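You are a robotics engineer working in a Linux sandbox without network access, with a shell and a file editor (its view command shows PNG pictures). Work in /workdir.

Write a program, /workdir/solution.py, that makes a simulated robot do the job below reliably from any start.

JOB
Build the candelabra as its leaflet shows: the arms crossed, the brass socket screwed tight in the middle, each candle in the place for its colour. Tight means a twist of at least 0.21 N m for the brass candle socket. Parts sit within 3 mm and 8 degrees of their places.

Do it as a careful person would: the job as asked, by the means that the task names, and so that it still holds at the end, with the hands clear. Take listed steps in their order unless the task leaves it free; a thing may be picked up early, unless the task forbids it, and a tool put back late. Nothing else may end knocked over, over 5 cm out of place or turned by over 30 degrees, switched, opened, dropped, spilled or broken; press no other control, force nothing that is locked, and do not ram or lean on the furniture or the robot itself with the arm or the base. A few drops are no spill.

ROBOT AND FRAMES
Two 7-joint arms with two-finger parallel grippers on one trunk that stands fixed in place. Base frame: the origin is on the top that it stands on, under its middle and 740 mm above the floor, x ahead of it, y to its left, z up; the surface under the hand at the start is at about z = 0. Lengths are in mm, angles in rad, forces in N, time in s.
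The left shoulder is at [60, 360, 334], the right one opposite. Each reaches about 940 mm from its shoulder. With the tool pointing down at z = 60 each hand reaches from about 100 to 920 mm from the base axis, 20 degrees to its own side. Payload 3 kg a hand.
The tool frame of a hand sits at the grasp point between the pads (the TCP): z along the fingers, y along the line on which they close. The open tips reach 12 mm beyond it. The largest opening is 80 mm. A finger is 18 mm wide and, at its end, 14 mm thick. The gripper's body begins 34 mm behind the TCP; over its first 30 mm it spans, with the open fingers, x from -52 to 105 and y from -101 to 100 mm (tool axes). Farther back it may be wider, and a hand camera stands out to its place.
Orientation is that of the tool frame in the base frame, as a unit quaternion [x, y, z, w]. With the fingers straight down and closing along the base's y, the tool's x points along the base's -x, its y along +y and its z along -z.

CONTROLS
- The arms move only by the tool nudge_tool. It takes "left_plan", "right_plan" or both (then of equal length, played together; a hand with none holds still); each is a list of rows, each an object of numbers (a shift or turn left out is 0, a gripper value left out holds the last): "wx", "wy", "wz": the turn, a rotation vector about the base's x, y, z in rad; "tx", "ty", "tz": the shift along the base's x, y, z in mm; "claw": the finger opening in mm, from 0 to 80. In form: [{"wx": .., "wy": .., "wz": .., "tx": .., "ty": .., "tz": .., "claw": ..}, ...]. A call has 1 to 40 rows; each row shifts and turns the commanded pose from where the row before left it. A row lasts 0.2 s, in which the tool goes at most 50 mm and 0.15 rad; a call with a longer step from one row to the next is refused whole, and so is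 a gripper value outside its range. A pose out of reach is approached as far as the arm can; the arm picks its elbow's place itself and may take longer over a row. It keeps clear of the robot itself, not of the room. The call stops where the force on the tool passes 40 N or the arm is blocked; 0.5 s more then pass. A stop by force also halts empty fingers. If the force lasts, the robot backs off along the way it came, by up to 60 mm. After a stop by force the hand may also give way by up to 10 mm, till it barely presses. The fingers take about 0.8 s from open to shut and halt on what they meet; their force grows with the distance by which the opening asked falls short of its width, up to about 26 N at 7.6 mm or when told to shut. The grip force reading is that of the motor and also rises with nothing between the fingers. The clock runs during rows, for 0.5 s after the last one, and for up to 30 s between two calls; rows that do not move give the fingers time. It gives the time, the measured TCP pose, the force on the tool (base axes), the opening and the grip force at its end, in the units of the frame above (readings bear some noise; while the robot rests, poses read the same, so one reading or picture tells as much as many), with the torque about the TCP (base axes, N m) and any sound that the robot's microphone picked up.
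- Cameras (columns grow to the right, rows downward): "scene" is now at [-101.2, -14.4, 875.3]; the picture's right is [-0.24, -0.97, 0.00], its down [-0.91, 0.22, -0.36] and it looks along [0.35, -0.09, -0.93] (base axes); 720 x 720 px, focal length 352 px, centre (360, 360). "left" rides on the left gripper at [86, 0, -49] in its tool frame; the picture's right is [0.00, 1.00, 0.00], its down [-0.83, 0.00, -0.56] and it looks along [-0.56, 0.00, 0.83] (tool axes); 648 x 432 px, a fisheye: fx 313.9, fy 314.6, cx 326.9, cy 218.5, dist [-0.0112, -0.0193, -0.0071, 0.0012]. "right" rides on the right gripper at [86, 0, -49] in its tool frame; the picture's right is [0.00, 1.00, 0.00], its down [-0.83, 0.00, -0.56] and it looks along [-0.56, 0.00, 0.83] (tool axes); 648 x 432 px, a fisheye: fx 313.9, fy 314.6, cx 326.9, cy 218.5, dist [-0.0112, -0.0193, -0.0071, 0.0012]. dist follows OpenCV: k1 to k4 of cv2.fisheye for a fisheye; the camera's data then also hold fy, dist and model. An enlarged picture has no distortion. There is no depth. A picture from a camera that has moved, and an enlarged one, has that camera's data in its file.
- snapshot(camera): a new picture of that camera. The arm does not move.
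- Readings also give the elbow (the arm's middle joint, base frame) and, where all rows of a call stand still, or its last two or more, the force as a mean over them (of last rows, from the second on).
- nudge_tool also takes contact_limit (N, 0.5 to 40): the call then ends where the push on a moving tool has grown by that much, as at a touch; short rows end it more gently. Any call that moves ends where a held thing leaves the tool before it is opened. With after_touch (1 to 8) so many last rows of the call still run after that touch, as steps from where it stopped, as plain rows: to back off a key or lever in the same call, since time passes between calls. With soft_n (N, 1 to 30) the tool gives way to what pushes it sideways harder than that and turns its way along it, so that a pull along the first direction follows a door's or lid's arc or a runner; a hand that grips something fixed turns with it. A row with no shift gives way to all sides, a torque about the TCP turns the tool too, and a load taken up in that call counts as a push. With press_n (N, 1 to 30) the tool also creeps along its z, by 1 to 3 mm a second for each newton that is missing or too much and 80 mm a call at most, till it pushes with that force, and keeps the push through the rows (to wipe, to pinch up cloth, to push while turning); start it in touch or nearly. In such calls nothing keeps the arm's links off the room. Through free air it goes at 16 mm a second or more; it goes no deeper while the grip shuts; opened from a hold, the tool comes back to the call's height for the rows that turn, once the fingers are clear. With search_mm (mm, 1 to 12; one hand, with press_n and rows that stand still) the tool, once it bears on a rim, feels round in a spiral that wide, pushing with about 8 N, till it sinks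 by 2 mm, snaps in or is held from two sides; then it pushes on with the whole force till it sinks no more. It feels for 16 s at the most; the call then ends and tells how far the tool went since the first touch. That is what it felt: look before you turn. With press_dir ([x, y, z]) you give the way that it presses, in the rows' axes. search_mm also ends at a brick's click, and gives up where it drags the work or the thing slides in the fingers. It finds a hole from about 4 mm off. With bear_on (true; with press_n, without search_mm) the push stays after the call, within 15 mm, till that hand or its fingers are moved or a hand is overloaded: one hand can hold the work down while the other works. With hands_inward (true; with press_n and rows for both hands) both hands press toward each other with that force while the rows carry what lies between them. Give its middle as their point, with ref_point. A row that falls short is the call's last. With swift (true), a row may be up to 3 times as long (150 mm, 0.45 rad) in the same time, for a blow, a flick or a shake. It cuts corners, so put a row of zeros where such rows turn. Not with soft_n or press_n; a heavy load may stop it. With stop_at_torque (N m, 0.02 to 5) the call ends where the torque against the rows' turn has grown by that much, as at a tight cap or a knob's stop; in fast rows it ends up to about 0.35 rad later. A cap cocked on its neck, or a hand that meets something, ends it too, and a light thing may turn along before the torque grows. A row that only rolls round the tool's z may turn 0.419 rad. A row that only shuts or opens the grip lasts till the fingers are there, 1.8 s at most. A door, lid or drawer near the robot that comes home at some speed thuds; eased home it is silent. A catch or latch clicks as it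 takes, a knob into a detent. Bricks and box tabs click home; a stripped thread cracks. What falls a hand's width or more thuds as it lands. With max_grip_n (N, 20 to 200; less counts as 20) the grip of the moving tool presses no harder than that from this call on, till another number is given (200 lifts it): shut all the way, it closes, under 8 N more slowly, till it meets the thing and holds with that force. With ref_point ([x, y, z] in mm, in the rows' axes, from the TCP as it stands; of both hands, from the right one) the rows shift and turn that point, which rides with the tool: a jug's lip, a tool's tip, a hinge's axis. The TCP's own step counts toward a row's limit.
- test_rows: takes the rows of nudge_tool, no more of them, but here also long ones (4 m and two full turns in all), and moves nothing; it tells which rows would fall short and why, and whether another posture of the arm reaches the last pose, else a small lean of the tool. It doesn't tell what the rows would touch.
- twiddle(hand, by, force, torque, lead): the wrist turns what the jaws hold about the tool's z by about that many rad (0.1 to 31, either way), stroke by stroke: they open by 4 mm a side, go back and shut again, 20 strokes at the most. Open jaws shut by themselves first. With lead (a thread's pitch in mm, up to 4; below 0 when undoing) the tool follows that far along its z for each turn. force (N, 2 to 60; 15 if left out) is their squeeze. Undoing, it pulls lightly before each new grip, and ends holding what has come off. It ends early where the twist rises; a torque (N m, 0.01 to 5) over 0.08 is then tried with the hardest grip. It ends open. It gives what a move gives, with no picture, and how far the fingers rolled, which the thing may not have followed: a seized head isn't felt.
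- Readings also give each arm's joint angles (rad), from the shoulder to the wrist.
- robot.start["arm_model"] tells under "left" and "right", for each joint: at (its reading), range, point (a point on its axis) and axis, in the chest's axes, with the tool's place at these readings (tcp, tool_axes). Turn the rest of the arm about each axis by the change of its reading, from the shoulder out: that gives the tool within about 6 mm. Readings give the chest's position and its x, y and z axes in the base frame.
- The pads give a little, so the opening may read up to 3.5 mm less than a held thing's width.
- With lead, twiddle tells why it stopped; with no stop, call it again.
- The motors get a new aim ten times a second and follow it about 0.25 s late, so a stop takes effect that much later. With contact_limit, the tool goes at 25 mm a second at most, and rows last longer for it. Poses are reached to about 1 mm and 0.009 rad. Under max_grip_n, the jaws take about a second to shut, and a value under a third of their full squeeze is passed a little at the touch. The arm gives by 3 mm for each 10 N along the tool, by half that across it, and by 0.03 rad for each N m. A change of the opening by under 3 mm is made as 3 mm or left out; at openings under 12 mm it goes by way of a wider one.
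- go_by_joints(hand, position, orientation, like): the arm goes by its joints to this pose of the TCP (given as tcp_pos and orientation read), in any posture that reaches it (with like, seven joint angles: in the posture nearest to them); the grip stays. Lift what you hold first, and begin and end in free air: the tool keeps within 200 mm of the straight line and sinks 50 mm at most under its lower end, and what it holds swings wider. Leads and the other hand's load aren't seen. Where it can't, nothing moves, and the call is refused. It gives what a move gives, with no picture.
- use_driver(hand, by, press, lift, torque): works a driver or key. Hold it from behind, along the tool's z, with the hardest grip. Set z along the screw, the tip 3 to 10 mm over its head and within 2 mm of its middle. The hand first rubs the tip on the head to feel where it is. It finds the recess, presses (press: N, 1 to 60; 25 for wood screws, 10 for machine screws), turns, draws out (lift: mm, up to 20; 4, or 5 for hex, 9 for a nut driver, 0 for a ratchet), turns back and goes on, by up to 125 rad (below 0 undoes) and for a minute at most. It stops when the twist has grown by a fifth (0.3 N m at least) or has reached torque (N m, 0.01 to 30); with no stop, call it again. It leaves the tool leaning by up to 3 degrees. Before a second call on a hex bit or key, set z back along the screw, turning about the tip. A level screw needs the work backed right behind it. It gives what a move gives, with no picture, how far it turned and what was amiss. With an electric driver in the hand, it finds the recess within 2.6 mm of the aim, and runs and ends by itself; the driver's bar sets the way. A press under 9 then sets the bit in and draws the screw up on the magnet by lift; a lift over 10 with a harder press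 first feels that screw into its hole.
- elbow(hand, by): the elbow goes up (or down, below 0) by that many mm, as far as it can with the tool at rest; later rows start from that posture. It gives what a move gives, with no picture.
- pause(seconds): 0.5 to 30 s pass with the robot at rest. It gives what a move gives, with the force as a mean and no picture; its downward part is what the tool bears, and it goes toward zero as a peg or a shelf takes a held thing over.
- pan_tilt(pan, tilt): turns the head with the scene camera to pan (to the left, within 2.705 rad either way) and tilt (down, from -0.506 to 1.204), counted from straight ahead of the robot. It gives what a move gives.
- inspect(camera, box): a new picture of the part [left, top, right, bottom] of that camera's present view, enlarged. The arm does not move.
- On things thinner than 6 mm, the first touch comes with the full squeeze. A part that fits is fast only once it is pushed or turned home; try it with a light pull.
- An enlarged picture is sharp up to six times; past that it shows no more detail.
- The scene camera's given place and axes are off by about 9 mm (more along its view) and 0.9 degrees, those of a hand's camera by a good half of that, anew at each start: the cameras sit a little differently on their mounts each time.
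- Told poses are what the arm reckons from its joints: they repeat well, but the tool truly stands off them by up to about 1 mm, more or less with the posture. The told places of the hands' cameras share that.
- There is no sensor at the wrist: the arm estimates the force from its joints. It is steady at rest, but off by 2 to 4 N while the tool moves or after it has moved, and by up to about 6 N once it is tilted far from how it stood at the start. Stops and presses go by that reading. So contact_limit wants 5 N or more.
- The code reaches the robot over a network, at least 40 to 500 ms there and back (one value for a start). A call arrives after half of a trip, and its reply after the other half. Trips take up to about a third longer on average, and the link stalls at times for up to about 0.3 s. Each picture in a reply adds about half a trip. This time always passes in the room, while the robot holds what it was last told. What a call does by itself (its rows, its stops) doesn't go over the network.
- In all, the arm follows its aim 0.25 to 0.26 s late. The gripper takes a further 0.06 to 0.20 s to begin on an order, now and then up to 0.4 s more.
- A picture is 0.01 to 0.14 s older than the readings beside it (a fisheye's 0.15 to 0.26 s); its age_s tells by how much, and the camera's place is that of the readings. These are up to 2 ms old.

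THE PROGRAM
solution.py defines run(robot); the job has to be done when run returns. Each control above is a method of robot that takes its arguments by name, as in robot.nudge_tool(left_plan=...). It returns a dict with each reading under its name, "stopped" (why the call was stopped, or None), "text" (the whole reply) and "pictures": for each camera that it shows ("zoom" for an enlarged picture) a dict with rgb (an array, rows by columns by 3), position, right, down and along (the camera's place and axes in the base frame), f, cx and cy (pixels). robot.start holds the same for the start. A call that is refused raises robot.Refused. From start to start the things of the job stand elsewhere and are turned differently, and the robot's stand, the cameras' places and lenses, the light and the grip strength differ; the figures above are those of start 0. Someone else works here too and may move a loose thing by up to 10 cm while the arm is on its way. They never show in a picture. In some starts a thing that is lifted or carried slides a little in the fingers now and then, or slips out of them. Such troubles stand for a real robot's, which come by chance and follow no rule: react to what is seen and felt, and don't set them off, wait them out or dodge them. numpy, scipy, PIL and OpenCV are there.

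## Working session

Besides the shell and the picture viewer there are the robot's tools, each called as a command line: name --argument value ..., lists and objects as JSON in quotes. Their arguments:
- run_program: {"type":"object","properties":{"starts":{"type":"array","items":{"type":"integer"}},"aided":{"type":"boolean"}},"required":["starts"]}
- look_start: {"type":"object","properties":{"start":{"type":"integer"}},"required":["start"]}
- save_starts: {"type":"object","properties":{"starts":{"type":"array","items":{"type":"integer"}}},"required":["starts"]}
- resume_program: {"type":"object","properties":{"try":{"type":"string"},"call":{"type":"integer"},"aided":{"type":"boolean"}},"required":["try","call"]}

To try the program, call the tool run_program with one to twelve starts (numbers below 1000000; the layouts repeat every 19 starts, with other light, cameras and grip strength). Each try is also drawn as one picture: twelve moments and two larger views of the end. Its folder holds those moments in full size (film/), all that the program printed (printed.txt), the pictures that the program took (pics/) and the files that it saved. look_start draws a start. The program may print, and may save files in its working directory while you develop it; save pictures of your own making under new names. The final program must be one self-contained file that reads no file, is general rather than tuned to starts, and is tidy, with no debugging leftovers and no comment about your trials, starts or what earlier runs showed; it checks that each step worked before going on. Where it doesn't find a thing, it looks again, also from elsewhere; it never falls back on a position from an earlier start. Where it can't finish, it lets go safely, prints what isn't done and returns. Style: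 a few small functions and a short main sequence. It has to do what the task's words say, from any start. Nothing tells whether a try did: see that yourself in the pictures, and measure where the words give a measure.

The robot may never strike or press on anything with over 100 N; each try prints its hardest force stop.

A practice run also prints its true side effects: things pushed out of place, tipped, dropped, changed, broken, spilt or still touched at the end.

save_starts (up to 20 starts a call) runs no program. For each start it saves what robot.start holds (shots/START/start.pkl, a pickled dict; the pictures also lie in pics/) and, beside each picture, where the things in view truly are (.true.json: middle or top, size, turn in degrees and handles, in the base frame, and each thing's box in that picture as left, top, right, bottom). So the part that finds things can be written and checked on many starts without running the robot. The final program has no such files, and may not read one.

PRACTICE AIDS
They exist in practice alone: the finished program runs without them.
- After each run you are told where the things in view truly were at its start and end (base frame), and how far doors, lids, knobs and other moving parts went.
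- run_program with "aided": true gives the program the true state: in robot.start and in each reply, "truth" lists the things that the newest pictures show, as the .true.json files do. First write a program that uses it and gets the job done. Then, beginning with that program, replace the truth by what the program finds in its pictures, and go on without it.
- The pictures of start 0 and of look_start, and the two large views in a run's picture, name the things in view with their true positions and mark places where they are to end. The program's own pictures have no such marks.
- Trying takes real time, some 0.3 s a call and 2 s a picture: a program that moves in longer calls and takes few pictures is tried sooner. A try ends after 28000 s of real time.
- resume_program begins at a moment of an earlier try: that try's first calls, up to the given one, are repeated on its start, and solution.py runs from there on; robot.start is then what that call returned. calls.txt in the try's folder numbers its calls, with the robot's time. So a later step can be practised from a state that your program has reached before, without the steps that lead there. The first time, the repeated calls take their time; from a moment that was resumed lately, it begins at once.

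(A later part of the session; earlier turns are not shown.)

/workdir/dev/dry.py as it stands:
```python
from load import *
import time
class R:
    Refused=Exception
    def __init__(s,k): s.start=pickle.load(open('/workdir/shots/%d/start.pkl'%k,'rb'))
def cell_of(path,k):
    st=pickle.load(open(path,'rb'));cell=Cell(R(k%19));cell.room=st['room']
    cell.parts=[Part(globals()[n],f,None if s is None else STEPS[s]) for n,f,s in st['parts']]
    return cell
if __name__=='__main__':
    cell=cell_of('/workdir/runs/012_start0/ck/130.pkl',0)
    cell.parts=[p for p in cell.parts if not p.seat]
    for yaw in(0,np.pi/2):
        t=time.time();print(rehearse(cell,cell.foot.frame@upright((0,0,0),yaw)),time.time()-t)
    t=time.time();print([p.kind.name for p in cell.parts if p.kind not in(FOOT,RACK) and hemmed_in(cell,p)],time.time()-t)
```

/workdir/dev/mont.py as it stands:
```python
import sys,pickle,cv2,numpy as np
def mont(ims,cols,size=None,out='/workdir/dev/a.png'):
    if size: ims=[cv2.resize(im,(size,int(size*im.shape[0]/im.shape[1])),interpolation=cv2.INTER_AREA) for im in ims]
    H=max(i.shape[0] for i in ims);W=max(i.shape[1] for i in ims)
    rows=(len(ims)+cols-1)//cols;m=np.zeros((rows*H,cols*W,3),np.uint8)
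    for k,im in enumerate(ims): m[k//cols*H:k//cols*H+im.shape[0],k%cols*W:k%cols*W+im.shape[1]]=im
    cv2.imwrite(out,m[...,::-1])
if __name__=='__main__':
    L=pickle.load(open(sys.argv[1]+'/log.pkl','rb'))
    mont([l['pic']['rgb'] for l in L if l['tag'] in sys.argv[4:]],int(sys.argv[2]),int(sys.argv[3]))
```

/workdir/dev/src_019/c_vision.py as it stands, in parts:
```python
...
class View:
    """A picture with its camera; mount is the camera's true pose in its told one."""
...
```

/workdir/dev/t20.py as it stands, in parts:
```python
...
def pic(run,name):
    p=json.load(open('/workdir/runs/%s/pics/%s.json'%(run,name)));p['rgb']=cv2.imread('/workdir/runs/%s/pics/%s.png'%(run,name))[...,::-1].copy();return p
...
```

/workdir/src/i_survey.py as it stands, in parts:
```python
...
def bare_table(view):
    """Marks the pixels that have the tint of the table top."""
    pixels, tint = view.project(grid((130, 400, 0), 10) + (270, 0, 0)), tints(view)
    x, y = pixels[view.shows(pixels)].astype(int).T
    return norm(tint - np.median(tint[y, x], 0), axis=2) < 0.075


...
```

```bash
cd /workdir; cat src/i_survey* src/j_calibrate*
```

```text
# ---------------------------------------------------------------- finding the things

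def tints(view):
    rgb = cv2.GaussianBlur(view.rgb.astype(np.float32), (0, 0), 0.8) + 3
    return rgb / rgb.sum(2, keepdims=True)


def bare_table(view):
    """Marks the pixels that have the tint of the table top."""
    pixels, tint = view.project(grid((130, 400, 0), 10) + (270, 0, 0)), tints(view)
    x, y = pixels[view.shows(pixels)].astype(int).T
    return norm(tint - np.median(tint[y, x], 0), axis=2) < 0.075


def within(view, polygon):
    return cv2.fillConvexPoly(np.zeros(view.rgb.shape[:2], np.uint8), polygon.astype(np.int32), 1) > 0


def tint_within(view, polygon):
    """The tint of what stands out from the table inside an outline."""
    inside = within(view, polygon)
    thing = inside & ~bare_table(view)
    return np.median(tints(view)[thing if thing.sum() > 0.2 * inside.sum() else inside], 0)


def hull(pixels):
    return cv2.convexHull(pixels.astype(np.float32))[:, 0]


def outline(view, kind, frame):
    return hull(view.project(carry(frame, kind.shape.edges(carry(inv(frame), view.eye))[0])))


def box_centre(points):
    return (points.min(0) + points.max(0)) / 2


def paint(mask, view, balls, value):
    for ball in balls:
        radius = ball[3] * view.pixels_per_mm(ball[:3])
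        cv2.circle(mask, tuple(map(int, view.project(ball[:3]))), int(radius + 1), value, -1)


def blobs(cell, hand, view):
    """Outlines of what stands on the table, well in view, and is not known yet."""
    mask = (~bare_table(view)).astype(np.uint8)
    for part in cell.parts:
        paint(mask, view, part.balls() + (0, 0, 0, 3), 0)
    paint(mask, view, placed(view.told @ inv(hand.camera), np.vstack([hand.load(), PALM[:13]])) + (0, 0, 0, 2), 1)
    count, labels = cv2.connectedComponents(cv2.morphologyEx(mask, cv2.MORPH_CLOSE, np.ones((3, 3))))
    for label in range(1, count):
        pixels = np.argwhere(labels == label)[:, ::-1]
        points = view.on_level(hull(pixels), 15)
        steep = unit(view.eye - box_centre(points))[2] > 0.76
        if len(pixels) > 50 and view.shows(pixels).all() and steep and cdist(points, points).max() < 380:
            yield hull(pixels)


def stances(kind):
    """For each way in which a kind of part can rest on the table: its poses about the origin."""
    size = np.ptp(kind.balls[:, :3], axis=0).max() + kind.width
    for rest in rests(kind):
        if abs(rest[2, 2]) < 0.9:
            yaws = np.arange(0, 2 * np.pi, (5 if kind.keyed else 9) / size)
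        else:
            yaws = np.arange(0, np.pi, 5 / size) if kind.keyed and kind is not FOOT else [0]
        yield [upright((0, 0, 0), yaw) @ rest for yaw in yaws]


def guesses(view, blob, kind):
    """The poses of a kind of part in which its outline is much like the blob."""
    rated, level, area = [], min(kind.height / 2, 30), cv2.contourArea(blob)
    middle = view.on_level(box_centre(blob), level)
    for frames in stances(kind):
        for frame in frames:
            frame = shifted(frame, middle * (1, 1, 0))
            shape = outline(view, kind, frame)
            if not 0.3 < area / cv2.contourArea(shape) < 3.5:
                break
            common = cv2.intersectConvexConvex(blob, shape + box_centre(blob) - box_centre(shape))[0]
            rated.append((common / (area + cv2.contourArea(shape) - common),
                          shifted(frame, middle - view.on_level(box_centre(shape), level))))
    best = max([likeness for likeness, _ in rated] + [0.5])
    return [frame for likeness, frame in rated if likeness > best - 0.15]


def fit_foot(shape, frame, view, reach=35, step=1.5):
    """Finds the foot near a frame, with a camera that may sit well off its told place."""
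    return fit(shape, [frame], view, grid((reach, reach, 0), step), (9, 9, 9, 0.015, 0.015, 0), blur_mm=step / 1.5, coarse=(2.5, 1.8, 1.3))


def identify(hand, overview, blob, kinds):
    """Enlarges a blob and tells which part it is, if any."""
    points, tint = overview.on_level(blob, 15), tint_within(overview, blob)
    size = cdist(points, points).max()
    view, best, part, reach = None, 0.33, None, 10 + 0.06 * size
    for kind in kinds:
        unlike = norm(tint - kind.tint)
        for inverted, frames in groupby(guesses(overview, blob, kind) if unlike < 0.13 else [], lambda frame: frame[2, 2] < -0.9):
            view = view or hand.look(box_centre(points), size / 2 + 20)
            frame, seen = fit_foot(BASE, next(frames), view) if kind is FOOT else fit(
                kind.shape, list(frames), view, grid((reach, reach, 0), reach / 11), (3, 3, 4, 0, 0, 0.1), blur_mm=reach / 15)
            if seen - 2 * unlike - 0.2 * inverted > best:
                level = min(rests(kind), key=lambda rest: abs(rest - frame)[2, 2])[2, 3]
                best = seen - 2 * unlike - 0.2 * inverted
                part = Part(kind, pose(view.on_level(view.project(frame[:3, 3]), level), frame[:3, :3]))
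    return part


def candles_in(hand, rack):
    """Finds the candles in the rack's holes and tells them by the tints at their tops."""
    view = hand.look(carry(rack.frame, (0, 0, 50)), 135)
    for x in np.arange(-2, 3) * 46:
        frame, seen = measure(TAPER, rack.frame @ pose((x, 0, 5)), view, (2, 2, 0), (1, 1, 0.5, 0, 0, 0))
        top = tints(view)[within(view, hull(view.project(carry(frame, np.vstack([ring(7, z)[0] for z in (65, 80)])))))]
        for kind in CANDLES:
            if seen > 0.2 and (norm(top - kind.tint, axis=1) < 0.05).sum() > 0.6 * len(top):
                yield Part(kind, frame)


def scan(cell, hand, kinds):
    """Adds the parts of these kinds that the hand's camera shows and that are still missing."""
    def note(part):
        if part and part.kind in cell.missing() and all(norm(part.middle() - known.middle()) > 15 for known in cell.parts):
            cell.parts.append(part)

    view = hand.overview()
    for blob in list(blobs(cell, hand, view)):
        note(identify(hand, view, blob, kinds))
    for rack in cell.loose(RACK):
        if set(CANDLES) & set(cell.missing()) and unit(view.eye - rack.middle())[2] > 0.76:
            for candle in candles_in(hand, rack):
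                note(candle)


def vantages(cell, hands, targets):
    """Takes the hands in turn to poses from which they look down on the targets."""
    for off, hand in product(np.roll((0, -1.1, 1.1), max(cell.setbacks - 1, 0)), hands):
        for target in targets(hand):
            camera = pose(axes=pointing(hand.heading_to(target) + off, -0.35)) @ hand.camera
            if visit(cell, hand, pose(target - 460 * camera[:3, 2], camera[:3, :3]) @ inv(hand.camera)):
                yield hand


def whole_table(hand):
    return np.array([(400, 200, 0), (330, 500, 0), (180, 130, 0)]) * (1, SIDES[hand.side], 1)


def survey(cell, kinds):
    """Looks over the table till no part of these kinds is missing."""
    stands = islice(vantages(cell, cell.ready_first(), whole_table), 10)
    while set(kinds) & set(cell.missing()):
        hand = next(stands, None)
        if hand is None:
            raise Setback('could not find: ' + ', '.join(kind.name for kind in cell.missing() if kind in kinds))
        scan(cell, hand, kinds)


def find_leaflet(cell):
    """Finds the leaflet, which leans toward the wall, and makes both obstacles."""
    frames = [upright(at + (480, 0, 0), yaw) for at in grid((120, 480, 0), 60) for yaw in (-0.05, 0, 0.05)]
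    for hand in vantages(cell, cell.hands, whole_table):
        view = hand.overview()
        shown = [frame for frame in frames if view.shows(view.project(carry(frame, LEAFLET.lines[0][:60]))).all()]
        frame, seen = fit(LEAFLET, shown or frames, view, grid((32, 32, 0), 4), (10, 10, 1, 0, 0.02, 0.05), blur_mm=3)
        if seen > 0.7:
            face = [(14, y, -8) + share * SLANT for y in np.linspace(-198, 198, 16) for share in np.linspace(0.05, 0.97, 12)]
            wall = (frame[0, 3] + 182 + FAR, 0, 0, FAR)
            cell.room = np.vstack([TRUNK, wall, placed(frame, np.insert(face, 3, 20, 1))])
            return
    raise Setback('could not find the leaflet')


def track_foot(cell):
    """Finds the foot anew near where it stood."""
    foot = cell.foot
    for hand in vantages(cell, cell.ready_first(), lambda hand: [foot.frame[:3, 3]]):
        frame, seen = fit_foot(BASE, foot.frame, hand.look(foot.frame[:3, 3], 190), 115, 2.2)
        if seen > 0.22:
            cell.site_ready = cell.site_ready and norm((frame - foot.frame)[:2, 3]) < 6
            return cell.put_foot(frame)
    raise Setback('could not find the foot')


def orient_stem(cell):
    """Measures how the square stem is turned."""
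    foot = cell.foot
    for hand in lookouts(cell, foot.middle()):
        view = hand.look(carry(foot.frame, (0, 0, 125)), 18)
        frame, seen = measure(STEM, foot.frame, view, (2.8, 2.8, 0), (1, 1, 0.5, 0, 0, 0.1), np.arange(-0.8, 0.8, 0.1))
        if seen > 0.3:
            return cell.put_foot(frame)
    raise Setback('could not tell how the foot is turned')


def orient_arm(cell, hand, arm):
    """Measures how a seated arm is turned; the foot is taken to turn with the long one. Tells whether it was seen."""
    view = hand.look(arm.middle(), 125)
    view.cover = np.vstack([part.balls() for part in cell.built() if part is not arm])
    frame, seen = measure(arm.kind.shape, arm.frame, view, (2.8, 2.8, 0), (1, 1, 0.5, 0, 0, 0.1), np.arange(-1.56, 1.57, 0.02), 1.4)
    if seen > 0.25 and arm.kind is LONG_ARM:
        cell.put_foot(rolled(cell.foot.frame, difference(arm.frame, frame)[5]))
    elif seen > 0.25:
        arm.frame = upright(arm.frame[:3, 3], yaw_of(frame))
    return seen > 0.25


def orient(cell):
    """Measures how the candelabra is turned."""
    arms = [arm for arm in map(cell.seated, STEPS) if arm and arm.kind.keyed]
    if not arms:
        return orient_stem(cell)
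    if not any(all(orient_arm(cell, hand, arm) for arm in arms) for hand in lookouts(cell, cell.foot.middle())):
        raise Setback('could not tell how the arms are turned')
# ---------------------------------------------------------------- calibrating the cameras

def best_mount(hand, foot, sights):
    """The camera's mount and the foot's place that agree best with the sightings of the foot."""
    marks = np.array([(0, 0, 8), (0, 0, 130)])

    def misfit(x):
        errors = [x[:3] / 6, x[3:6] / 0.01, (x[6:] - foot[:2, 3]) / 20]
        for told, sighted in sights:
            seen = carry(sighted, marks)
            miss = carry(inv(told @ pose(x[:3], turn(x[3:6]))), marks + (*x[6:], 0)) - seen
            errors.append((miss - 0.8 * unit(seen) * (miss * unit(seen)).sum(1, keepdims=True)).ravel() / 0.25)
        return np.concatenate(errors)

    x = least_squares(misfit, np.r_[difference(np.eye(4), hand.mount), foot[:2, 3]], loss='soft_l1', x_scale='jac').x
    return pose(x[:3], turn(x[3:6])), upright((*x[6:], 0), yaw_of(foot))


def calibrate(cell, hand):
    """Looks at the foot from several sides to learn how the camera sits on the hand."""
    foot, sights = cell.foot, []
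    stands = [(0, 290, 0), (1.3, 180, 0), (1.2, 225, 70), (-1.2, 225, -50), (-1.3, 180, 0), (0, 180, 0),
              (0.7, 300, 0), (-0.7, 300, 0), (0.6, 190, 0), (-0.6, 190, 0), (2, 200, 0), (-2, 200, 0)]
    for tilt, (off, height, ahead) in product((0, -0.35, 0.35), stands):
        axes = pointing(hand.heading_to(foot.middle()) + off, tilt)
        if len(sights) < 6 and visit(cell, hand, pose(foot.frame[:3, 3] - axes @ (ahead, 0, height), axes)):
            view = hand.look(foot.middle(), 100)
            found, seen = fit_foot(Compound((BASE, 0), (THREAD, 0)), foot.frame, view)
            if seen < 0.3 or sights[1:] and norm((found - foot.frame)[:2, 3]) > 7:
                raise Setback('the foot is not where it was')
            sights.append((view.told, inv(view.frame) @ found))
            hand.mount, foot.frame = best_mount(hand, foot.frame, sights)
    if len(sights) < 4:
        raise Setback('too few sights of the foot')
```

```bash
cd /workdir/dev; cat wrap.py; cat s; cat w; cat load.py; cat t20.py; cat t23.py | head -40
```

```text
"""development wrapper: loads src/, logs calls and fits"""
import glob,time,pickle,os,traceback,numpy as np,cv2
np.set_printoptions(suppress=True,precision=2,linewidth=220)
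G={'__name__':'sol'}
import sys,types
mod=types.ModuleType('sol');sys.modules['sol']=mod;G=mod.__dict__
for f in sorted(glob.glob('/workdir/src/*.py')): exec(compile(open(f).read(),f,'exec'),G)
S=types.SimpleNamespace(n=0,t=0,out=None,t0=time.time(),views=0,fits=[])
def say(*a):
    if S.out is None: S.out=open('log.txt','w')
    print('%4d %6.1f|'%(S.n,S.t),*a,file=S.out,flush=True)
class Robot:
    def __init__(s,robot): s.r=robot;s.start=robot.start;s.Refused=robot.Refused
    def __getattr__(s,name):
        def call(**k):
            if S.t>S.cap: raise Capped()
            side=k.get('hand') or next((h for h in('left','right') if h+'_plan' in k),None) or getattr(s,'last')
            s.__dict__['last']=side
            d={a:(np.round(b,2).tolist() if isinstance(b,(list,float)) else b) for a,b in k.items() if not a.endswith('_plan') and a not in('hand','orientation','like')}
            if side and side+'_plan' in k:
                P=k[side+'_plan'];d['rows']=len(P);d['by']=np.array([sum(r.get(c,0) for r in P) for c in('tx','ty','tz','wx','wy','wz')])
                if any('claw' in r for r in P): d['claw']=[round(r['claw'],1) for r in P if 'claw' in r][-1]
            try: r=getattr(s.r,name)(**k)
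            except s.r.Refused as e: S.n+=1;say(name,side,d,'REFUSED',e);raise
            S.n+=1;S.t=r.get('time',S.t)
            for p in (r.get('pictures') or {}).values(): p['n']=S.n
            extra=[l for l in r['text'].split('\n') if l and not l.startswith(('left_','right_','chest','head','time','left joints allow','right joints allow'))]
            if name=='test_rows':
                if 'no clear posture' in r['text']: say('oracle no',side[0],d['by'])
                return r
            extra=[l for l in extra if not (r['stopped'] and l in str(r['stopped']))]
            if name in('inspect','snapshot') or name=='pause' and k['seconds']<1: return r
            if 'time' in r and side: say(name[:5],side[0],' '.join('%s=%s'%kv for kv in d.items()),'->',r[side+'_tcp_pos'],'F',r[side+'_ft_force'],'T',r[side+'_wrist_torque'],'gap',r[side+'_finger_gap'],r[side+'_finger_force'],
                ('q %s'%np.array(r[side+'_joint angles'])) if name in('go_by_joints','twiddle') else '',('STOPPED '+str(r['stopped']).replace('the force on the tool changed by as much as was asked; the commanded pose now lies on the row\'s line, as far along as the tool got','contact')) if r['stopped'] else '',' / '.join(extra))
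            else: say(name,side,d,' / '.join(extra)[:300])
            return r
        return call
    last=None
V=G['View'];init=V.__init__
def vinit(s,p,m): init(s,p,m);s.n=p.get('n',0);s.picture=p
V.__init__=vinit
def draw(view,shape,frame,name):
    im=view.rgb.copy()
    for u in G['model_edges'](shape,frame,view)[2]: cv2.circle(im,(int(u[0]*16),int(u[1]*16)),20,(0,255,0),-1,cv2.LINE_AA,4)
    cv2.putText(im,'%d %s'%(view.n,name),(5,28),0,.9,(255,255,0),2);os.makedirs('ov',exist_ok=True);S.views+=1
    cv2.imwrite('ov/%04d_%d.jpg'%(view.n,S.views),im[...,::-1])
def describe(T): return '%s yaw %.3f lean %.3f'%(T[:3,3],G['yaw_of'](T),G['lean_of'](T))
def keep(tag,view,**k):
    p={a:b for a,b in view.picture.items() if a!='rgb'};p['jpg']=cv2.imencode('.jpg',view.rgb,[1,95,cv2.IMWRITE_JPEG_SAMPLING_FACTOR,cv2.IMWRITE_JPEG_SAMPLING_FACTOR_444])[1]
    with open('log.pkl','ab') as f: pickle.dump(dict(tag=tag,pic=p,frame=view.frame,cover=view.cover,**k),f)
class Capped(Exception): pass
S.cap=2200;S.setbacks=0
def guarded(main):
    def run(robot):
        try: main(Robot(robot))
        except Exception: say(traceback.format_exc());print(traceback.format_exc()[-150:])
        finally: print('sim %d setbacks %d'%(S.t,S.setbacks));say('real',round(time.time()-S.t0),'cpu',round(time.process_time()))
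    return run
def trace():
    fit0,refine0=G['fit'],G['refine'];depth=[0]
    names={id(v.shape):k for k,v in G.items() if isinstance(v,G['Kind'])}
    def caller():
        f=sys._getframe(2)
        while f.f_code.co_name in('measure','<listcomp>','<genexpr>'): f=f.f_back
        return f.f_code.co_name
    def fit(shape,frames,view,*a,**k):
        depth[0]+=1;T,s=fit0(shape,frames,view,*a,**k);depth[0]-=1;c=caller();name=names.get(id(shape),'peg');S.best=max(S.best,s) if c=='identify' else 0
        if c not in QUIET:
            say('   fit',c,name,'pic',view.n,describe(T),'moved',T[:3,3]-frames[0][:3,3],'seen %.2f'%s);draw(view,shape,T,'%s %s %.2f'%(c,name,s));keep(c,view,name=name,T=T,guess=frames[0],seen=s)
        return T,s
    def refine(shape,frame,views,*a,**k):
        T,s=refine0(shape,frame,views,*a,**k)
        if not depth[0]:
            c=caller();name=names.get(id(shape),'peg')
            if c not in QUIET: say('   refine',c,name,describe(T),'moved',T[:3,3]-frame[:3,3],'seen %.2f'%s);draw(views[-1],shape,T,'%s %s %.2f'%(c,name,s));keep(c+'_near',views[-1],name=name,T=T,guess=frame,seen=s)
        return T,s
    G['fit'],G['refine']=fit,refine
QUIET={'identify'}
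def _identify(hand,overview,blob,kinds,f=G['identify']):
    p=f(hand,overview,blob,kinds);tint=G['tint_within'](overview,blob)
    say('   blob',overview.on_level(G['box_centre'](blob),15)[:2],tint,p and (p.kind.name,describe(p.frame),'%.2f'%S.best));S.best=0;return p
G['identify']=_identify;S.best=0
import builtins
def _print(*a):
    say('PRINT',*a)
    if a[0].startswith('Setback'): S.setbacks+=1
    else: builtins.print(' '.join(map(str,a))[:110])
G['print']=_print
trace()

def checkpoint(cell,tag=''):
    os.makedirs('ck',exist_ok=True);names={v:k for k,v in G.items() if isinstance(v,G['Kind'])}
    st=dict(n=S.n,tag=tag,room=cell.room,parts=[(names[p.kind],p.frame,G['STEPS'].index(p.seat) if p.seat else None) for p in cell.parts],
      hands=[dict(mount=h.mount,aim=h.aim,lens=h.lens,camera=h.camera,hold=h.hold,part=None if h.part is None else cell.parts.index(h.part)) for h in cell.hands])
    for h in st['hands']: h['lens']={**h['lens'],'rgb':np.broadcast_to(np.uint8(0),(432,648,3))[:,:,:0].copy()}
    pickle.dump(st,open('ck/%d.pkl'%S.n,'wb'));say('CHECKPOINT',S.n,tag)
def restore(robot,run,n):
    st=pickle.load(open(glob.glob('/workdir/runs/%s*/ck/%d.pkl'%(run,n))[0],'rb'));S.n=st['n']
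    start=dict(robot.start)
    if 'left_tcp_pos' not in start: start=robot.r.pause(seconds=.5);S.n+=1
    robot.start={**start,'pictures':{s:h['lens'] for s,h in zip(G['SIDES'],st['hands'])}}
    cell=G['Cell'](robot);cell.room=st['room'];cell.parts=[G['Part'](G[k],f,None if s is None else G['STEPS'][s]) for k,f,s in st['parts']]
    for h,d in zip(cell.hands,st['hands']):
        h.__dict__.update(d);h.part=None if d['part'] is None else cell.parts[d['part']]
    return cell

def traced(name,text):
    f=G[name]
    def g(*a,**k):
        say(name.upper(),text(*a,**k));return f(*a,**k)
    G[name]=g
traced('fill',lambda cell,seat:'%d %s'%(G['STEPS'].index(seat),seat.kind.name))
traced('drag',lambda cell,part:part.kind.name);traced('topple',lambda cell,part:part.kind.name)
def _rc(cell,f=G['recover']):
    checkpoint(cell,'recover');f(cell)
G['recover']=_rc
traced('screw',lambda *a:'');traced('recover',lambda *a:'');traced('withdraw',lambda *a:'')
traced('set_aside',lambda cell,part,*a:'%s %s'%(part.kind.name,describe(part.frame)))
traced('take',lambda cell,m:'%s %s cost %.1f at %s -> %s'%(m.hand.side,m.part.kind.name,m.cost,m.part.frame[:2,3],m.goal[:3,3]))
def _mr(cell,f=G['make_room']):
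    if not cell.site_ready: checkpoint(cell,'surveyed')
    f(cell)
G['make_room']=_mr
def _re(cell,foot,f=G['rehearse']):
    c=f(cell,foot);say('   rehearse',describe(foot),'%.2f'%c);return c
G['rehearse']=_re
#!/bin/bash
# s run [from to]: story of a run
awk -v a=${2:-0} -v b=${3:-99999} '$1+0>=a && $1+0<=b' /workdir/runs/$1/log.txt | grep "PRINT\|FILL\|TAKE\|SCREW\|rehearse\|Error\|INJECT\|search_mm" | sed 's/  */ /g; s/\[ /[/g; s/ \]/]/g; s/^ \?\([0-9]*\) [0-9.]*|/\1/; s/ lean 0.000//; s/PRINT Setback:/!!/; s/ cost / /; s/\(\.\)[0-9][0-9]\?\([] ]\)/\2/g; s/\.\([] ]\)/\1/g' | cut -c1-${4:-95}
#!/bin/bash
# w run from to [width] : very compact log
awk -v a=${2:-0} -v b=${3:-99999} '$1+0>=a && $1+0<=b' /workdir/runs/$1/log.txt | grep -v "blob\|tint\|candles_in" | sed 's/ T \[[^]]*\]//; s/  */ /g; s/\[ /[/g; s/ \]/]/g; s/position=//; s/contact_limit/cl/; s/rows=[0-9]* //; s/ -\?0\. -\?0\. -\?0\.\]/]/; s/by=\[0 0 0 0 0 0\] //; s/stopped in row/row/; s/^ \?\([0-9]*\) [0-9.]*|/\1/; s/nudge //; s/ yaw -\?0.000//; s/ lean 0.000//; s/ pic [0-9]*//; s/,//g; s/go_by_joints/go/; s/ (left hand)//; s/ (right hand)//' | cut -c1-${4:-170}
import glob,sys,pickle,numpy as np,cv2,types
sys.path.insert(0,'/workdir/dev')
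from mont import mont
np.set_printoptions(suppress=True,precision=2,linewidth=170)
for f in sorted(glob.glob('/workdir/src/*.py')): exec(compile(open(f).read(),f,'exec'),globals())
def overlay(view,items,size=None,crop=None):
    im=view.rgb.copy()
    for (shape,frame),col in zip(items,[(0,255,0),(255,0,255),(255,255,0),(0,255,255)]*9):
        for u in model_edges(shape,frame,view)[2]: cv2.circle(im,(int(u[0]*16),int(u[1]*16)),24,col,-1,cv2.LINE_AA,4)
    return im
def mountof(m): return pose(m[:3],turn(m[3:]))
def log(run):
    L=[];f=open('/workdir/runs/%s/log.pkl'%run,'rb')
    while f.peek(1): L.append(pickle.load(f))
    if isinstance(L[0],list): L=L[0]
    for l in L:
        l['pic']['rgb']=cv2.imdecode(l['pic']['jpg'],1);v=View(l['pic'],np.eye(4));l['mount']=inv(v.told)@l['frame'];l['view']=View(l['pic'],l['mount'])
    return L
from load import *
import json
def pic(run,name):
    p=json.load(open('/workdir/runs/%s/pics/%s.json'%(run,name)));p['rgb']=cv2.imread('/workdir/runs/%s/pics/%s.png'%(run,name))[...,::-1].copy();return p
if __name__=='__main__':
  print(open('/workdir/runs/017_start12/pics/013_zoom.json').read()[:600])
class H:
    def __init__(s,z): s.z=z
    def look(s,*a): return s.z
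def pairs(run):
    names=sorted(os.path.basename(f)[:-4] for f in glob.glob('/workdir/runs/%s/pics/*.png'%run))
    ov=None
    for n in names[3:]:
        if n.endswith('zoom'): yield ov,n
        else: ov=n
import os
from dry import *
def cellk(a):
    path=sorted(glob.glob('/workdir/runs/%s/ck/*.pkl'%a),key=lambda p:int(p.split('/')[-1][:-4]))[0];c=cell_of(path,int(a.split('start')[1]))
    for h in c.hands: h.joints=PARKED;h.tool=forward(h.side,PARKED)[0]
    return c
def ht(T):
    return round(np.arctan2(T[0,1]*-1,T[1,1]),2),round(np.arcsin(np.clip(T[2,0],-1,1))*-1,2)
if __name__=='__main__':
  for a,kind in(('017_start8',ROUND_BEAD),('017_start14',SHORT_ARM),('017_start7',LONG_ARM),('017_start3',LONG_ARM)):
    c=cellk(a);p=c.loose(kind)[0];print(a,p.frame[:2,3],yaw_of(p.frame))
    for h in c.hands:
        for cost,g,q in sorted(picks(c,h,p,TILTS),key=lambda x:x[0])[:6]:
            T=p.frame@g;tool,arm=forward(h.side,q);ob=np.vstack([TABLE,c.obstacles(h)])
            print(' ',h.side,round(cost,1),ht(T),q,'room %.0f own %.0f'%(clearance(np.vstack([arm,placed(tool,PALM)]),ob),own_room(h.side,tool,arm)))
```

```bash
cd /workdir/dev; grep -E "PRINT|DRAG|TOPPLE|FILL|SET_ASIDE" ../runs/021_start41/log.txt | cut -c1-170 | tail -50
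```

```text
  68   96.8| FILL 0 long bead
 108  145.7| SET_ASIDE long arm [167.16 333.14   0.  ] yaw 1.403 lean 0.000
 108  145.7| DRAG long arm
 120  191.5| PRINT Setback: the long arm is not where it was
 128  202.1| FILL 0 long bead
 147  234.2| SET_ASIDE long arm [217.85 309.13   0.  ] yaw 1.355 lean 0.000
 168  279.9| SET_ASIDE drip pan [ 108.62 -231.71    0.  ] yaw -0.000 lean 0.000
 194  321.4| SET_ASIDE brass socket [388.53 386.28  15.  ] yaw -0.726 lean 1.571
 219  368.1| SET_ASIDE brass socket [443.28  94.96  15.  ] yaw 1.368 lean 1.571
 238  399.1| SET_ASIDE silver socket [ 213.42 -295.86    0.  ] yaw -0.000 lean 0.000
 279  462.0| FILL 1 long arm
 302  494.4| FILL 2 round bead
 325  528.3| FILL 3 short arm
 353  577.0| FILL 4 brass collar
 369  603.7| PRINT Setback: the brass collar slipped out of the fingers
 378  613.3| FILL 4 brass collar
 405  653.2| FILL 5 drip pan
 433  699.3| FILL 6 brass socket
 525  924.8| FILL 7 drip pan
 550  965.6| FILL 8 drip pan
 581 1022.3| FILL 9 drip pan
 615 1082.7| FILL 10 drip pan
 645 1134.6| FILL 11 silver socket
 673 1182.1| FILL 12 silver socket
 687 1201.7| PRINT Setback: the silver socket slipped out of the fingers
 697 1212.2| FILL 12 silver socket
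 758 1318.1| PRINT Setback: the silver socket is not in its place
 768 1328.4| FILL 12 silver socket
 826 1422.5| PRINT Setback: the silver socket is not in its place
 835 1433.4| FILL 12 silver socket
 890 1534.8| PRINT Setback: the silver socket is not in its place
 899 1544.3| FILL 12 silver socket
 957 1643.2| PRINT Setback: the silver socket is not in its place
 967 1653.6| FILL 12 silver socket
1019 1751.9| PRINT Setback: the silver socket is not in its place
1028 1762.7| FILL 12 silver socket
1080 1862.6| PRINT Setback: the silver socket is not in its place
1089 1872.1| FILL 12 silver socket
1139 1962.5| PRINT Setback: the silver socket is not in its place
1149 1973.0| FILL 12 silver socket
1207 2074.6| PRINT Setback: the silver socket is not in its place
1216 2085.4| FILL 12 silver socket
1269 2186.7| PRINT Setback: the silver socket is not in its place
1278 2196.4| FILL 12 silver socket
```

```bash
cd /workdir/dev; ./w 021_start41 673 770 190; grep blob ../runs/021_start41/log.txt | awk '$1+0>=690 && $1+0<=770' | cut -c1-200
```

```text
673 fit sighted SILVER_SOCKET [300.52 122.69 75.96] yaw 0.633 lean 0.005 moved [0.6 2.21 0.06] seen 0.66
673 FILL 12 silver socket
677 TAKE right silver socket cost 2.2 at [459.55 -250.79] -> [138.63 2.22 75.9]
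678 r claw=43.5 -> [299.2 121.8 148.2] F [0.5 1.1 0.0] gap 43.1 0.0 stops so far: 1 the hardest at 40 N
679 go_by r [299.42 121.34 197.81] -> [299.1 121.5 197.8] F [0.1 0.7 0.3] gap 43.1 0.0 q [1.13 0.16 -0.02 2.25 0. 0.74 -2.15] stops so far: 1 the hardest at 40 N
680 go_by r [459.55 -250.79 79.0] -> [459.9 -250.5 78.9] F [-0.1 -0.2 -0.1] gap 43.1 0.0 q [0.25 0.18 0.01 2.67 -0.01 0.28 0.02] stops so far: 1 the hardest at 40 N
682 fit locate SILVER_SOCKET [460.33 -251.15 0.14] moved [0.78 -0.36 0.14] seen 0.60
683 r by=[0.78 -0.36 -27.86] -> [460.5 -251.2 51.2] F [0.8 -0.9 0.8] gap 43.1 0.1 stops so far: 1 the hardest at 40 N
684 r cl=10 by=[0. 0. -22.] -> [460.5 -251.2 29.3] F [0.7 -0.8 0.0] gap 43.1 0.0 stops so far: 1 the hardest at 40 N
685 r claw=0.0 -> [460.5 -251.3 29.4] F [0.7 -1.0 0.5] gap 26.3 44.3 stops so far: 1 the hardest at 40 N
686 r by=[0. 0. 45.] -> [460.2 -251.6 74.0] F [0.0 0.2 -1.2] gap 0.0 29.3 STOPPED row 4: the held thing left the tool; the commanded pose is now the measured one stops so far: 1 the hardest 
687 r claw=39.5 -> [460.3 -251.5 73.9] F [-0.1 0.2 -1.2] gap 40.0 0.0 stops so far: 1 the hardest at 40 N
687 PRINT Setback: the silver socket slipped out of the fingers
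687 RECOVER 
687 CHECKPOINT 687 recover
688 r by=[0. 0. 5.] -> [460.3 -251.3 78.8] F [-0.2 0.3 -1.2] gap 40.0 0.0 stops so far: 1 the hardest at 40 N
690 go_by r [202.46 15.03 369.13] -> [201.9 15.2 369.5] F [1.0 0.0 -0.5] gap 40.0 0.1 q [1.13 -0.25 0.07 2.2 0.01 1.54 -0.01] stops so far: 1 the hardest at 40 N
692 fit fit_foot peg [220.06 62.56 -0.35] yaw 0.639 lean 0.006 moved [0.79 1.2 -0.35] seen 0.35
694 go_by r [220.06 62.56 206.9] -> [220.3 62.7 206.8] F [1.1 0.1 1.2] gap 40.0 0.0 q [1.16 -0.09 0.04 2.53 0.01 0.7 -0.81] stops so far: 1 the hardest at 40 N
696 fit orient_arm LONG_ARM [221.42 62.35 64.23] yaw 0.649 moved [1.35 -0.21 0.33] seen 0.41
697 fit orient_arm SHORT_ARM [220.95 62.55 98.79] yaw 2.208 moved [0.89 -0.01 -0.11] seen 0.51
697 FILL 12 silver socket
698 go_by r [355.7 -221.57 369.13] -> [355.8 -222.0 369.6] F [2.6 1.7 2.3] gap 40.0 0.0 q [0.46 -0.48 -0.02 2.42 -0.01 1.56 0.01] stops so far: 1 the hardest at 40 N
701 go_by r [285.96 -477.9 369.13] -> [285.6 -478.3 369.6] F [0.5 1.1 0.8] gap 40.0 0.0 q [-0.41 -0.73 -0.06 2.59 -0.03 1.63 0.04] stops so far: 1 the hardest at 40 N
706 go_by r [157.79 -173.98 369.13] -> [157.6 -174.1 369.8] F [2.0 0.1 0.6] gap 40.0 0.0 q [1.15 -0.89 -0.05 2.68 -0.03 1.71 0.04] stops so far: 1 the hardest at 40 N
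710 go_by r [460.61 -330.44 446.29] -> [460.7 -330.4 446.3] F [1.7 0.2 -2.0] gap 40.0 0.1 q [0.1 -0.69 -0.02 2.51 -0.01 1. 0.01] stops so far: 1 the hardest at 40 N
711 go_by r [370.72 -794.5 584.69] -> [371.3 -794.2 584.7] F [1.7 -1.6 0.5] gap 40.0 0.0 q [-0.94 -0.5 -0.01 2.35 -0.02 0.31 0.02] stops so far: 1 the hardest at 40 N
712 go_by l [508.01 477.55 440.3] -> [508.5 477.0 440.1] F [2.3 2.8 1.3] gap 57.7 0.0 q [-0.23 -0.49 -0.02 2.38 -0.01 0.93 0.01] stops so far: 1 the hardest at 40 N
713 go_by l [355.35 220.33 369.0] -> [355.3 220.1 368.6] F [2.8 -0.4 0.9] gap 57.7 0.0 q [0.46 -0.48 -0.01 2.41 -0.01 1.56 0.01] stops so far: 1 the hardest at 40 N
717 go_by l [286.73 476.87 369.0] -> [286.9 477.0 369.1] F [1.9 -0.1 1.6] gap 57.7 0.0 q [-0.42 -0.72 -0.05 2.58 -0.02 1.63 0.03] stops so far: 1 the hardest at 40 N
721 go_by l [156.76 173.21 369.0] -> [157.2 173.2 368.9] F [2.4 -1.7 0.3] gap 57.7 0.0 q [1.12 -0.89 -0.03 2.68 -0.01 1.7 0.03] stops so far: 1 the hardest at 40 N
724 fit fit_foot peg [-12.24 -21.42 -0.72] lean 0.004 moved [-19.65 -31.45 -0.72] seen 0.13
726 go_by l [461.16 331.12 445.92] -> [461.5 330.8 445.8] F [0.8 1.0 1.5] gap 57.7 0.0 q [0.08 -0.69 -0.01 2.52 0. 1. 0.01] stops so far: 1 the hardest at 40 N
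727 go_by l [370.72 794.5 584.69] -> [371.0 794.7 585.1] F [1.2 -0.8 -1.3] gap 57.7 0.0 q [-0.94 -0.5 -0.01 2.35 -0.01 0.3 0.01] stops so far: 1 the hardest at 40 N
729 go_by r [515.24 -473.39 447.79] -> [515.4 -472.6 448.1] F [1.0 0.6 -1.1] gap 40.0 0.0 q [-0.27 -0.52 -0. 2.42 0.14 0.84 0.5] stops so far: 1 the hardest at 40 N
730 go_by r [360.68 -170.31 369.13] -> [360.2 -169.8 369.3] F [-0.6 0.5 1.8] gap 40.0 0.0 q [0.4 -0.53 0.01 2.48 0.31 1.37 0.98] stops so far: 1 the hardest at 40 N
734 go_by r [329.72 -450.73 369.13] -> [329.5 -450.4 369.0] F [0.2 -1.0 1.6] gap 40.0 0.1 q [-0.51 -0.78 -0.02 2.66 0.3 1.45 0.99] stops so far: 1 the hardest at 40 N
738 go_by r [130.73 -130.16 369.13] -> [131.0 -129.8 369.5] F [1.2 0.0 2.0] gap 40.0 0.1 q [0.98 -0.95 0.03 2.74 0.32 1.54 0.98] stops so far: 1 the hardest at 40 N
742 go_by r [465.78 -329.85 454.9] -> [465.9 -329.3 455.0] F [0.4 1.0 0.7] gap 40.0 0.0 q [0.01 -0.72 0.02 2.54 0.16 0.93 0.48] stops so far: 1 the hardest at 40 N
743 go_by r [370.72 -794.5 584.69] -> [370.7 -794.3 584.9] F [2.8 -0.8 0.3] gap 40.0 0.0 q [-0.94 -0.5 -0.01 2.35 -0.01 0.3 0.01] stops so far: 1 the hardest at 40 N
745 go_by l [397.86 249.01 369.0] -> [397.8 248.7 369.2] F [0.9 0.3 0.7] gap 57.7 0.1 q [0.29 -0.54 0.17 2.49 -0.24 1.34 -1.04] stops so far: 1 the hardest at 40 N
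749 go_by l [140.4 2.11 206.9] -> [140.4 2.0 207.4] F [1.9 0.4 1.2] gap 57.7 0.1 q [1.58 -0.35 -0.25 2.8 -0.14 0.69 -1.49] stops so far: 1 the hardest at 40 N
751 fit sighted SILVER_SOCKET [144.59 2.13 70.61] yaw 0.649 lean 0.001 moved [4.19 0.02 -5.29] seen 0.03
752 go_by l [538.81 266.25 374.61] -> [538.8 266.9 375.1] F [0.3 0.5 1.3] gap 57.7 0.0 q [0.32 -0.43 -0.13 2.57 -0.07 0.49 -0.75] stops so far: 1 the hardest at 40 N
753 go_by l [370.72 794.5 584.69] -> [370.5 794.8 584.6] F [1.8 -0.4 -2.6] gap 57.7 0.0 q [-0.93 -0.5 -0.02 2.35 -0.02 0.3 0.01] stops so far: 1 the hardest at 40 N
755 go_by r [541.0 -267.15 375.93] -> [540.9 -267.1 376.1] F [1.4 0.0 -1.0] gap 40.0 0.0 q [0.39 -0.43 -0.21 2.56 -0.12 0.5 -0.32] stops so far: 1 the hardest at 40 N
756 go_by r [140.4 2.11 206.9] -> [140.5 1.6 206.7] F [0.5 0.3 0.2] gap 40.0 0.1 q [1.72 -0.35 -0.39 2.78 -0.21 0.69 -0.65] stops so far: 1 the hardest at 40 N
758 fit sighted SILVER_SOCKET [144.59 -2.41 70.93] yaw 0.649 lean 0.008 moved [4.19 -4.52 -4.97] seen 0.05
758 PRINT Setback: the silver socket is not in its place
758 RECOVER 
758 CHECKPOINT 758 recover
760 go_by r [180.5 1.55 237.11] -> [181.0 1.7 237.0] F [0.9 0.0 -0.7] gap 40.0 0.1 q [1.63 -0.39 -0.4 2.72 -0.2 0.79 -0.75] stops so far: 1 the hardest at 40 N
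761 go_by r [253.69 26.55 369.13] -> [254.0 26.7 369.8] F [0.9 0.8 -0.7] gap 40.0 0.1 q [1.65 -0.3 -0.38 2.26 -0.41 1.38 -0.89] stops so far: 1 the hardest at 40 N
763 fit fit_foot peg [220.88 61.96 0.08] yaw 0.655 lean 0.004 moved [0.82 -0.6 0.08] seen 0.33
765 go_by r [220.88 61.96 206.9] -> [220.6 62.2 206.9] F [-0.8 0.2 0.6] gap 40.0 0.1 q [1.62 -0.1 -0.42 2.54 -0.07 0.69 -0.76] stops so far: 1 the hardest at 40 N
767 fit orient_arm LONG_ARM [221.35 61.99 64.41] yaw 0.647 moved [0.47 0.03 0.51] seen 0.49
768 fit orient_arm SHORT_ARM [220.85 62.32 98.94] yaw 2.207 moved [-0.03 0.36 0.04] seen 0.47
768 FILL 12 silver socket
770 go_by r [399.13 -249.26 369.13] -> [399.0 -249.7 369.7] F [2.2 0.3 1.7] gap 40.0 0.2 q [0.97 -0.58 -0.42 2.46 -0.5 1.46 -0.79] stops so far: 1 the hardest at 40 N
 704 1223.8|    blob [  61.45 -440.55] [0.32 0.33 0.35] ('drip pan', '[  62.07 -440.36   23.  ] yaw 3.032 lean 1.571', '0.51')
 705 1223.8|    blob [ 522.61 -609.83] [0.32 0.34 0.34] None
 709 1231.7|    blob [ 7.77 -9.5 ] [0.32 0.33 0.34] None
 724 1257.9|    blob [ 2.98 12.18] [0.31 0.34 0.35] None
 725 1257.9|    blob [-7.47 -3.83] [0.31 0.33 0.36] None
 741 1285.2|    blob [  3.88 -23.38] [0.33 0.33 0.34] None
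```

```bash
cd /workdir/dev; ls ../runs/021_start41/pics | sed -n 1,400p | tr '\n' ' ' | cut -c1-100; ls ../runs/021_start41/ ../runs/021_start41/ck; cat ../runs/021_start41/printed.txt | tail -30 | cut -c1-600; cat dry.py
```

```text
000_left.json 000_left.png 000_right.json 000_right.png 000_scene.json 000_scene.png 008_right.json 
../runs/021_start41/:
calls.txt
ck
film
film.png
log.pkl
log.txt
ov
pics
printed.txt
solution.py

../runs/021_start41/ck:
1019.pkl
108.pkl
1080.pkl
1139.pkl
120.pkl
1207.pkl
1269.pkl
369.pkl
687.pkl
758.pkl
826.pkl
890.pkl
957.pkl
, control)(**arguments)
  File "/workdir/dev/wrap.py", line 16, in call
    if S.t>S.cap: raise Capped()
                  ^^^^^^^^^^^^^^
wrap.Capped

sim 2202 setbacks 12
from load import *
import time
class R:
    Refused=Exception
    def __init__(s,k): s.start=pickle.load(open('/workdir/shots/%d/start.pkl'%k,'rb'))
def cell_of(path,k):
    st=pickle.load(open(path,'rb'));cell=Cell(R(k%19));cell.room=st['room']
    cell.parts=[Part(globals()[n],f,None if s is None else STEPS[s]) for n,f,s in st['parts']]
    return cell
if __name__=='__main__':
    cell=cell_of('/workdir/runs/012_start0/ck/130.pkl',0)
    cell.parts=[p for p in cell.parts if not p.seat]
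    for yaw in(0,np.pi/2):
        t=time.time();print(rehearse(cell,cell.foot.frame@upright((0,0,0),yaw)),time.time()-t)
    t=time.time();print([p.kind.name for p in cell.parts if p.kind not in(FOOT,RACK) and hemmed_in(cell,p)],time.time()-t)
```

```bash
cd /workdir/dev; ls ../runs/021_start41/pics | grep png | tail -20 | tr '\n' ' '; ls ../runs/021_start41/pics | wc -l; python - <<'E'
from dry import *
for n in (687,758):
    c=cell_of('/workdir/runs/021_start41/ck/%d.pkl'%n,41)
    print(n,[(p.kind.name,p.frame[:3,3].round().tolist()) for p in c.parts if not p.seat])
E
```

```text
960_zoom.png 964_zoom.png 965_zoom.png 968_left.png 969_zoom.png 970_zoom.png 973_left.png 974_zoom.png 975_zoom.png 978_left.png 979_zoom.png 980_zoom.png 981_zoom.png 987_right.png 988_zoom.png 989_zoom.png 993_right.png 996_right.png 997_zoom.png 998_zoom.png 642
687 [('foot', [219.0, 61.0, 0.0]), ('silver socket', [410.0, -160.0, 0.0]), ('silver socket', [363.0, -217.0, 0.0]), ('silver socket', [460.0, -251.0, 0.0]), ('rack', [459.0, 308.0, 0.0]), ('orange candle', [462.0, 215.0, 5.0]), ('cream candle', [461.0, 261.0, 5.0]), ('red candle', [458.0, 308.0, 5.0]), ('orange candle', [457.0, 353.0, 5.0]), ('cream candle', [455.0, 399.0, 5.0])]
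758 [('foot', [220.0, 63.0, 0.0]), ('silver socket', [410.0, -160.0, 0.0]), ('silver socket', [363.0, -217.0, 0.0]), ('rack', [459.0, 308.0, 0.0]), ('orange candle', [462.0, 215.0, 5.0]), ('cream candle', [461.0, 261.0, 5.0]), ('red candle', [458.0, 308.0, 5.0]), ('orange candle', [457.0, 353.0, 5.0]), ('cream candle', [455.0, 399.0, 5.0])]
```

View /workdir/runs/021_start41/film.png

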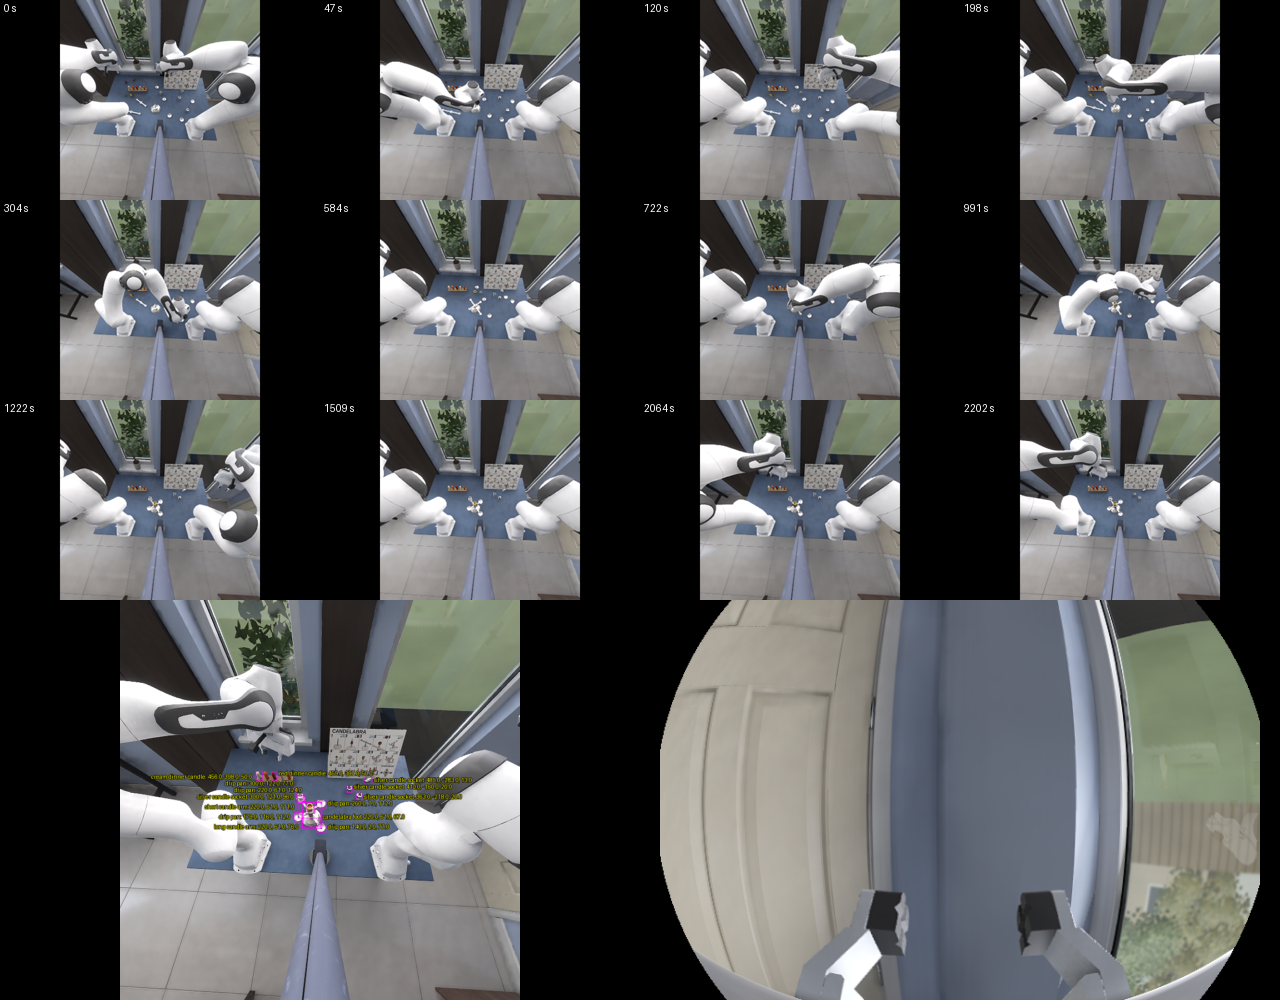

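```bash
cd /workdir/dev; ls ../runs/021_start41/pics | grep png | grep -E "^(69|70|71|72|73|74)" | tr '\n' ' '; python - <<'E'
from t20 import *
ims=[]
for n in ('699_right','731_right'):
    try: p=pic('021_start41',n)
    except Exception as e: print(e);continue
    v=View(p,np.eye(4));ims+= [v.rgb,np.dstack([(~bare_table(v)).astype(np.uint8)*255]*3)]
cv2.imwrite('a.png',np.vstack([np.hstack(ims[i:i+2]) for i in range(0,len(ims),2)])[...,::-1])
E
```

```text
697_zoom.png 699_zoom.png 700_zoom.png 705_zoom.png 717_zoom.png 725_zoom.png 727_zoom.png 728_zoom.png 734_zoom.png 743_zoom.png [Errno 2] No such file or directory: '/workdir/runs/021_start41/pics/699_right.json'
[Errno 2] No such file or directory: '/workdir/runs/021_start41/pics/731_right.json'Traceback (most recent call last):
  File "<stdin>", line 7, in <module>
    return _nx.concatenate(arrs, 0, dtype=dtype, casting=casting)
           ~~~~~~~~~~~~~~~^^^^^^^^^^^^^^^^^^^^^^^^^^^^^^^^^^^^^^^
ValueError: need at least one array to concatenate
```

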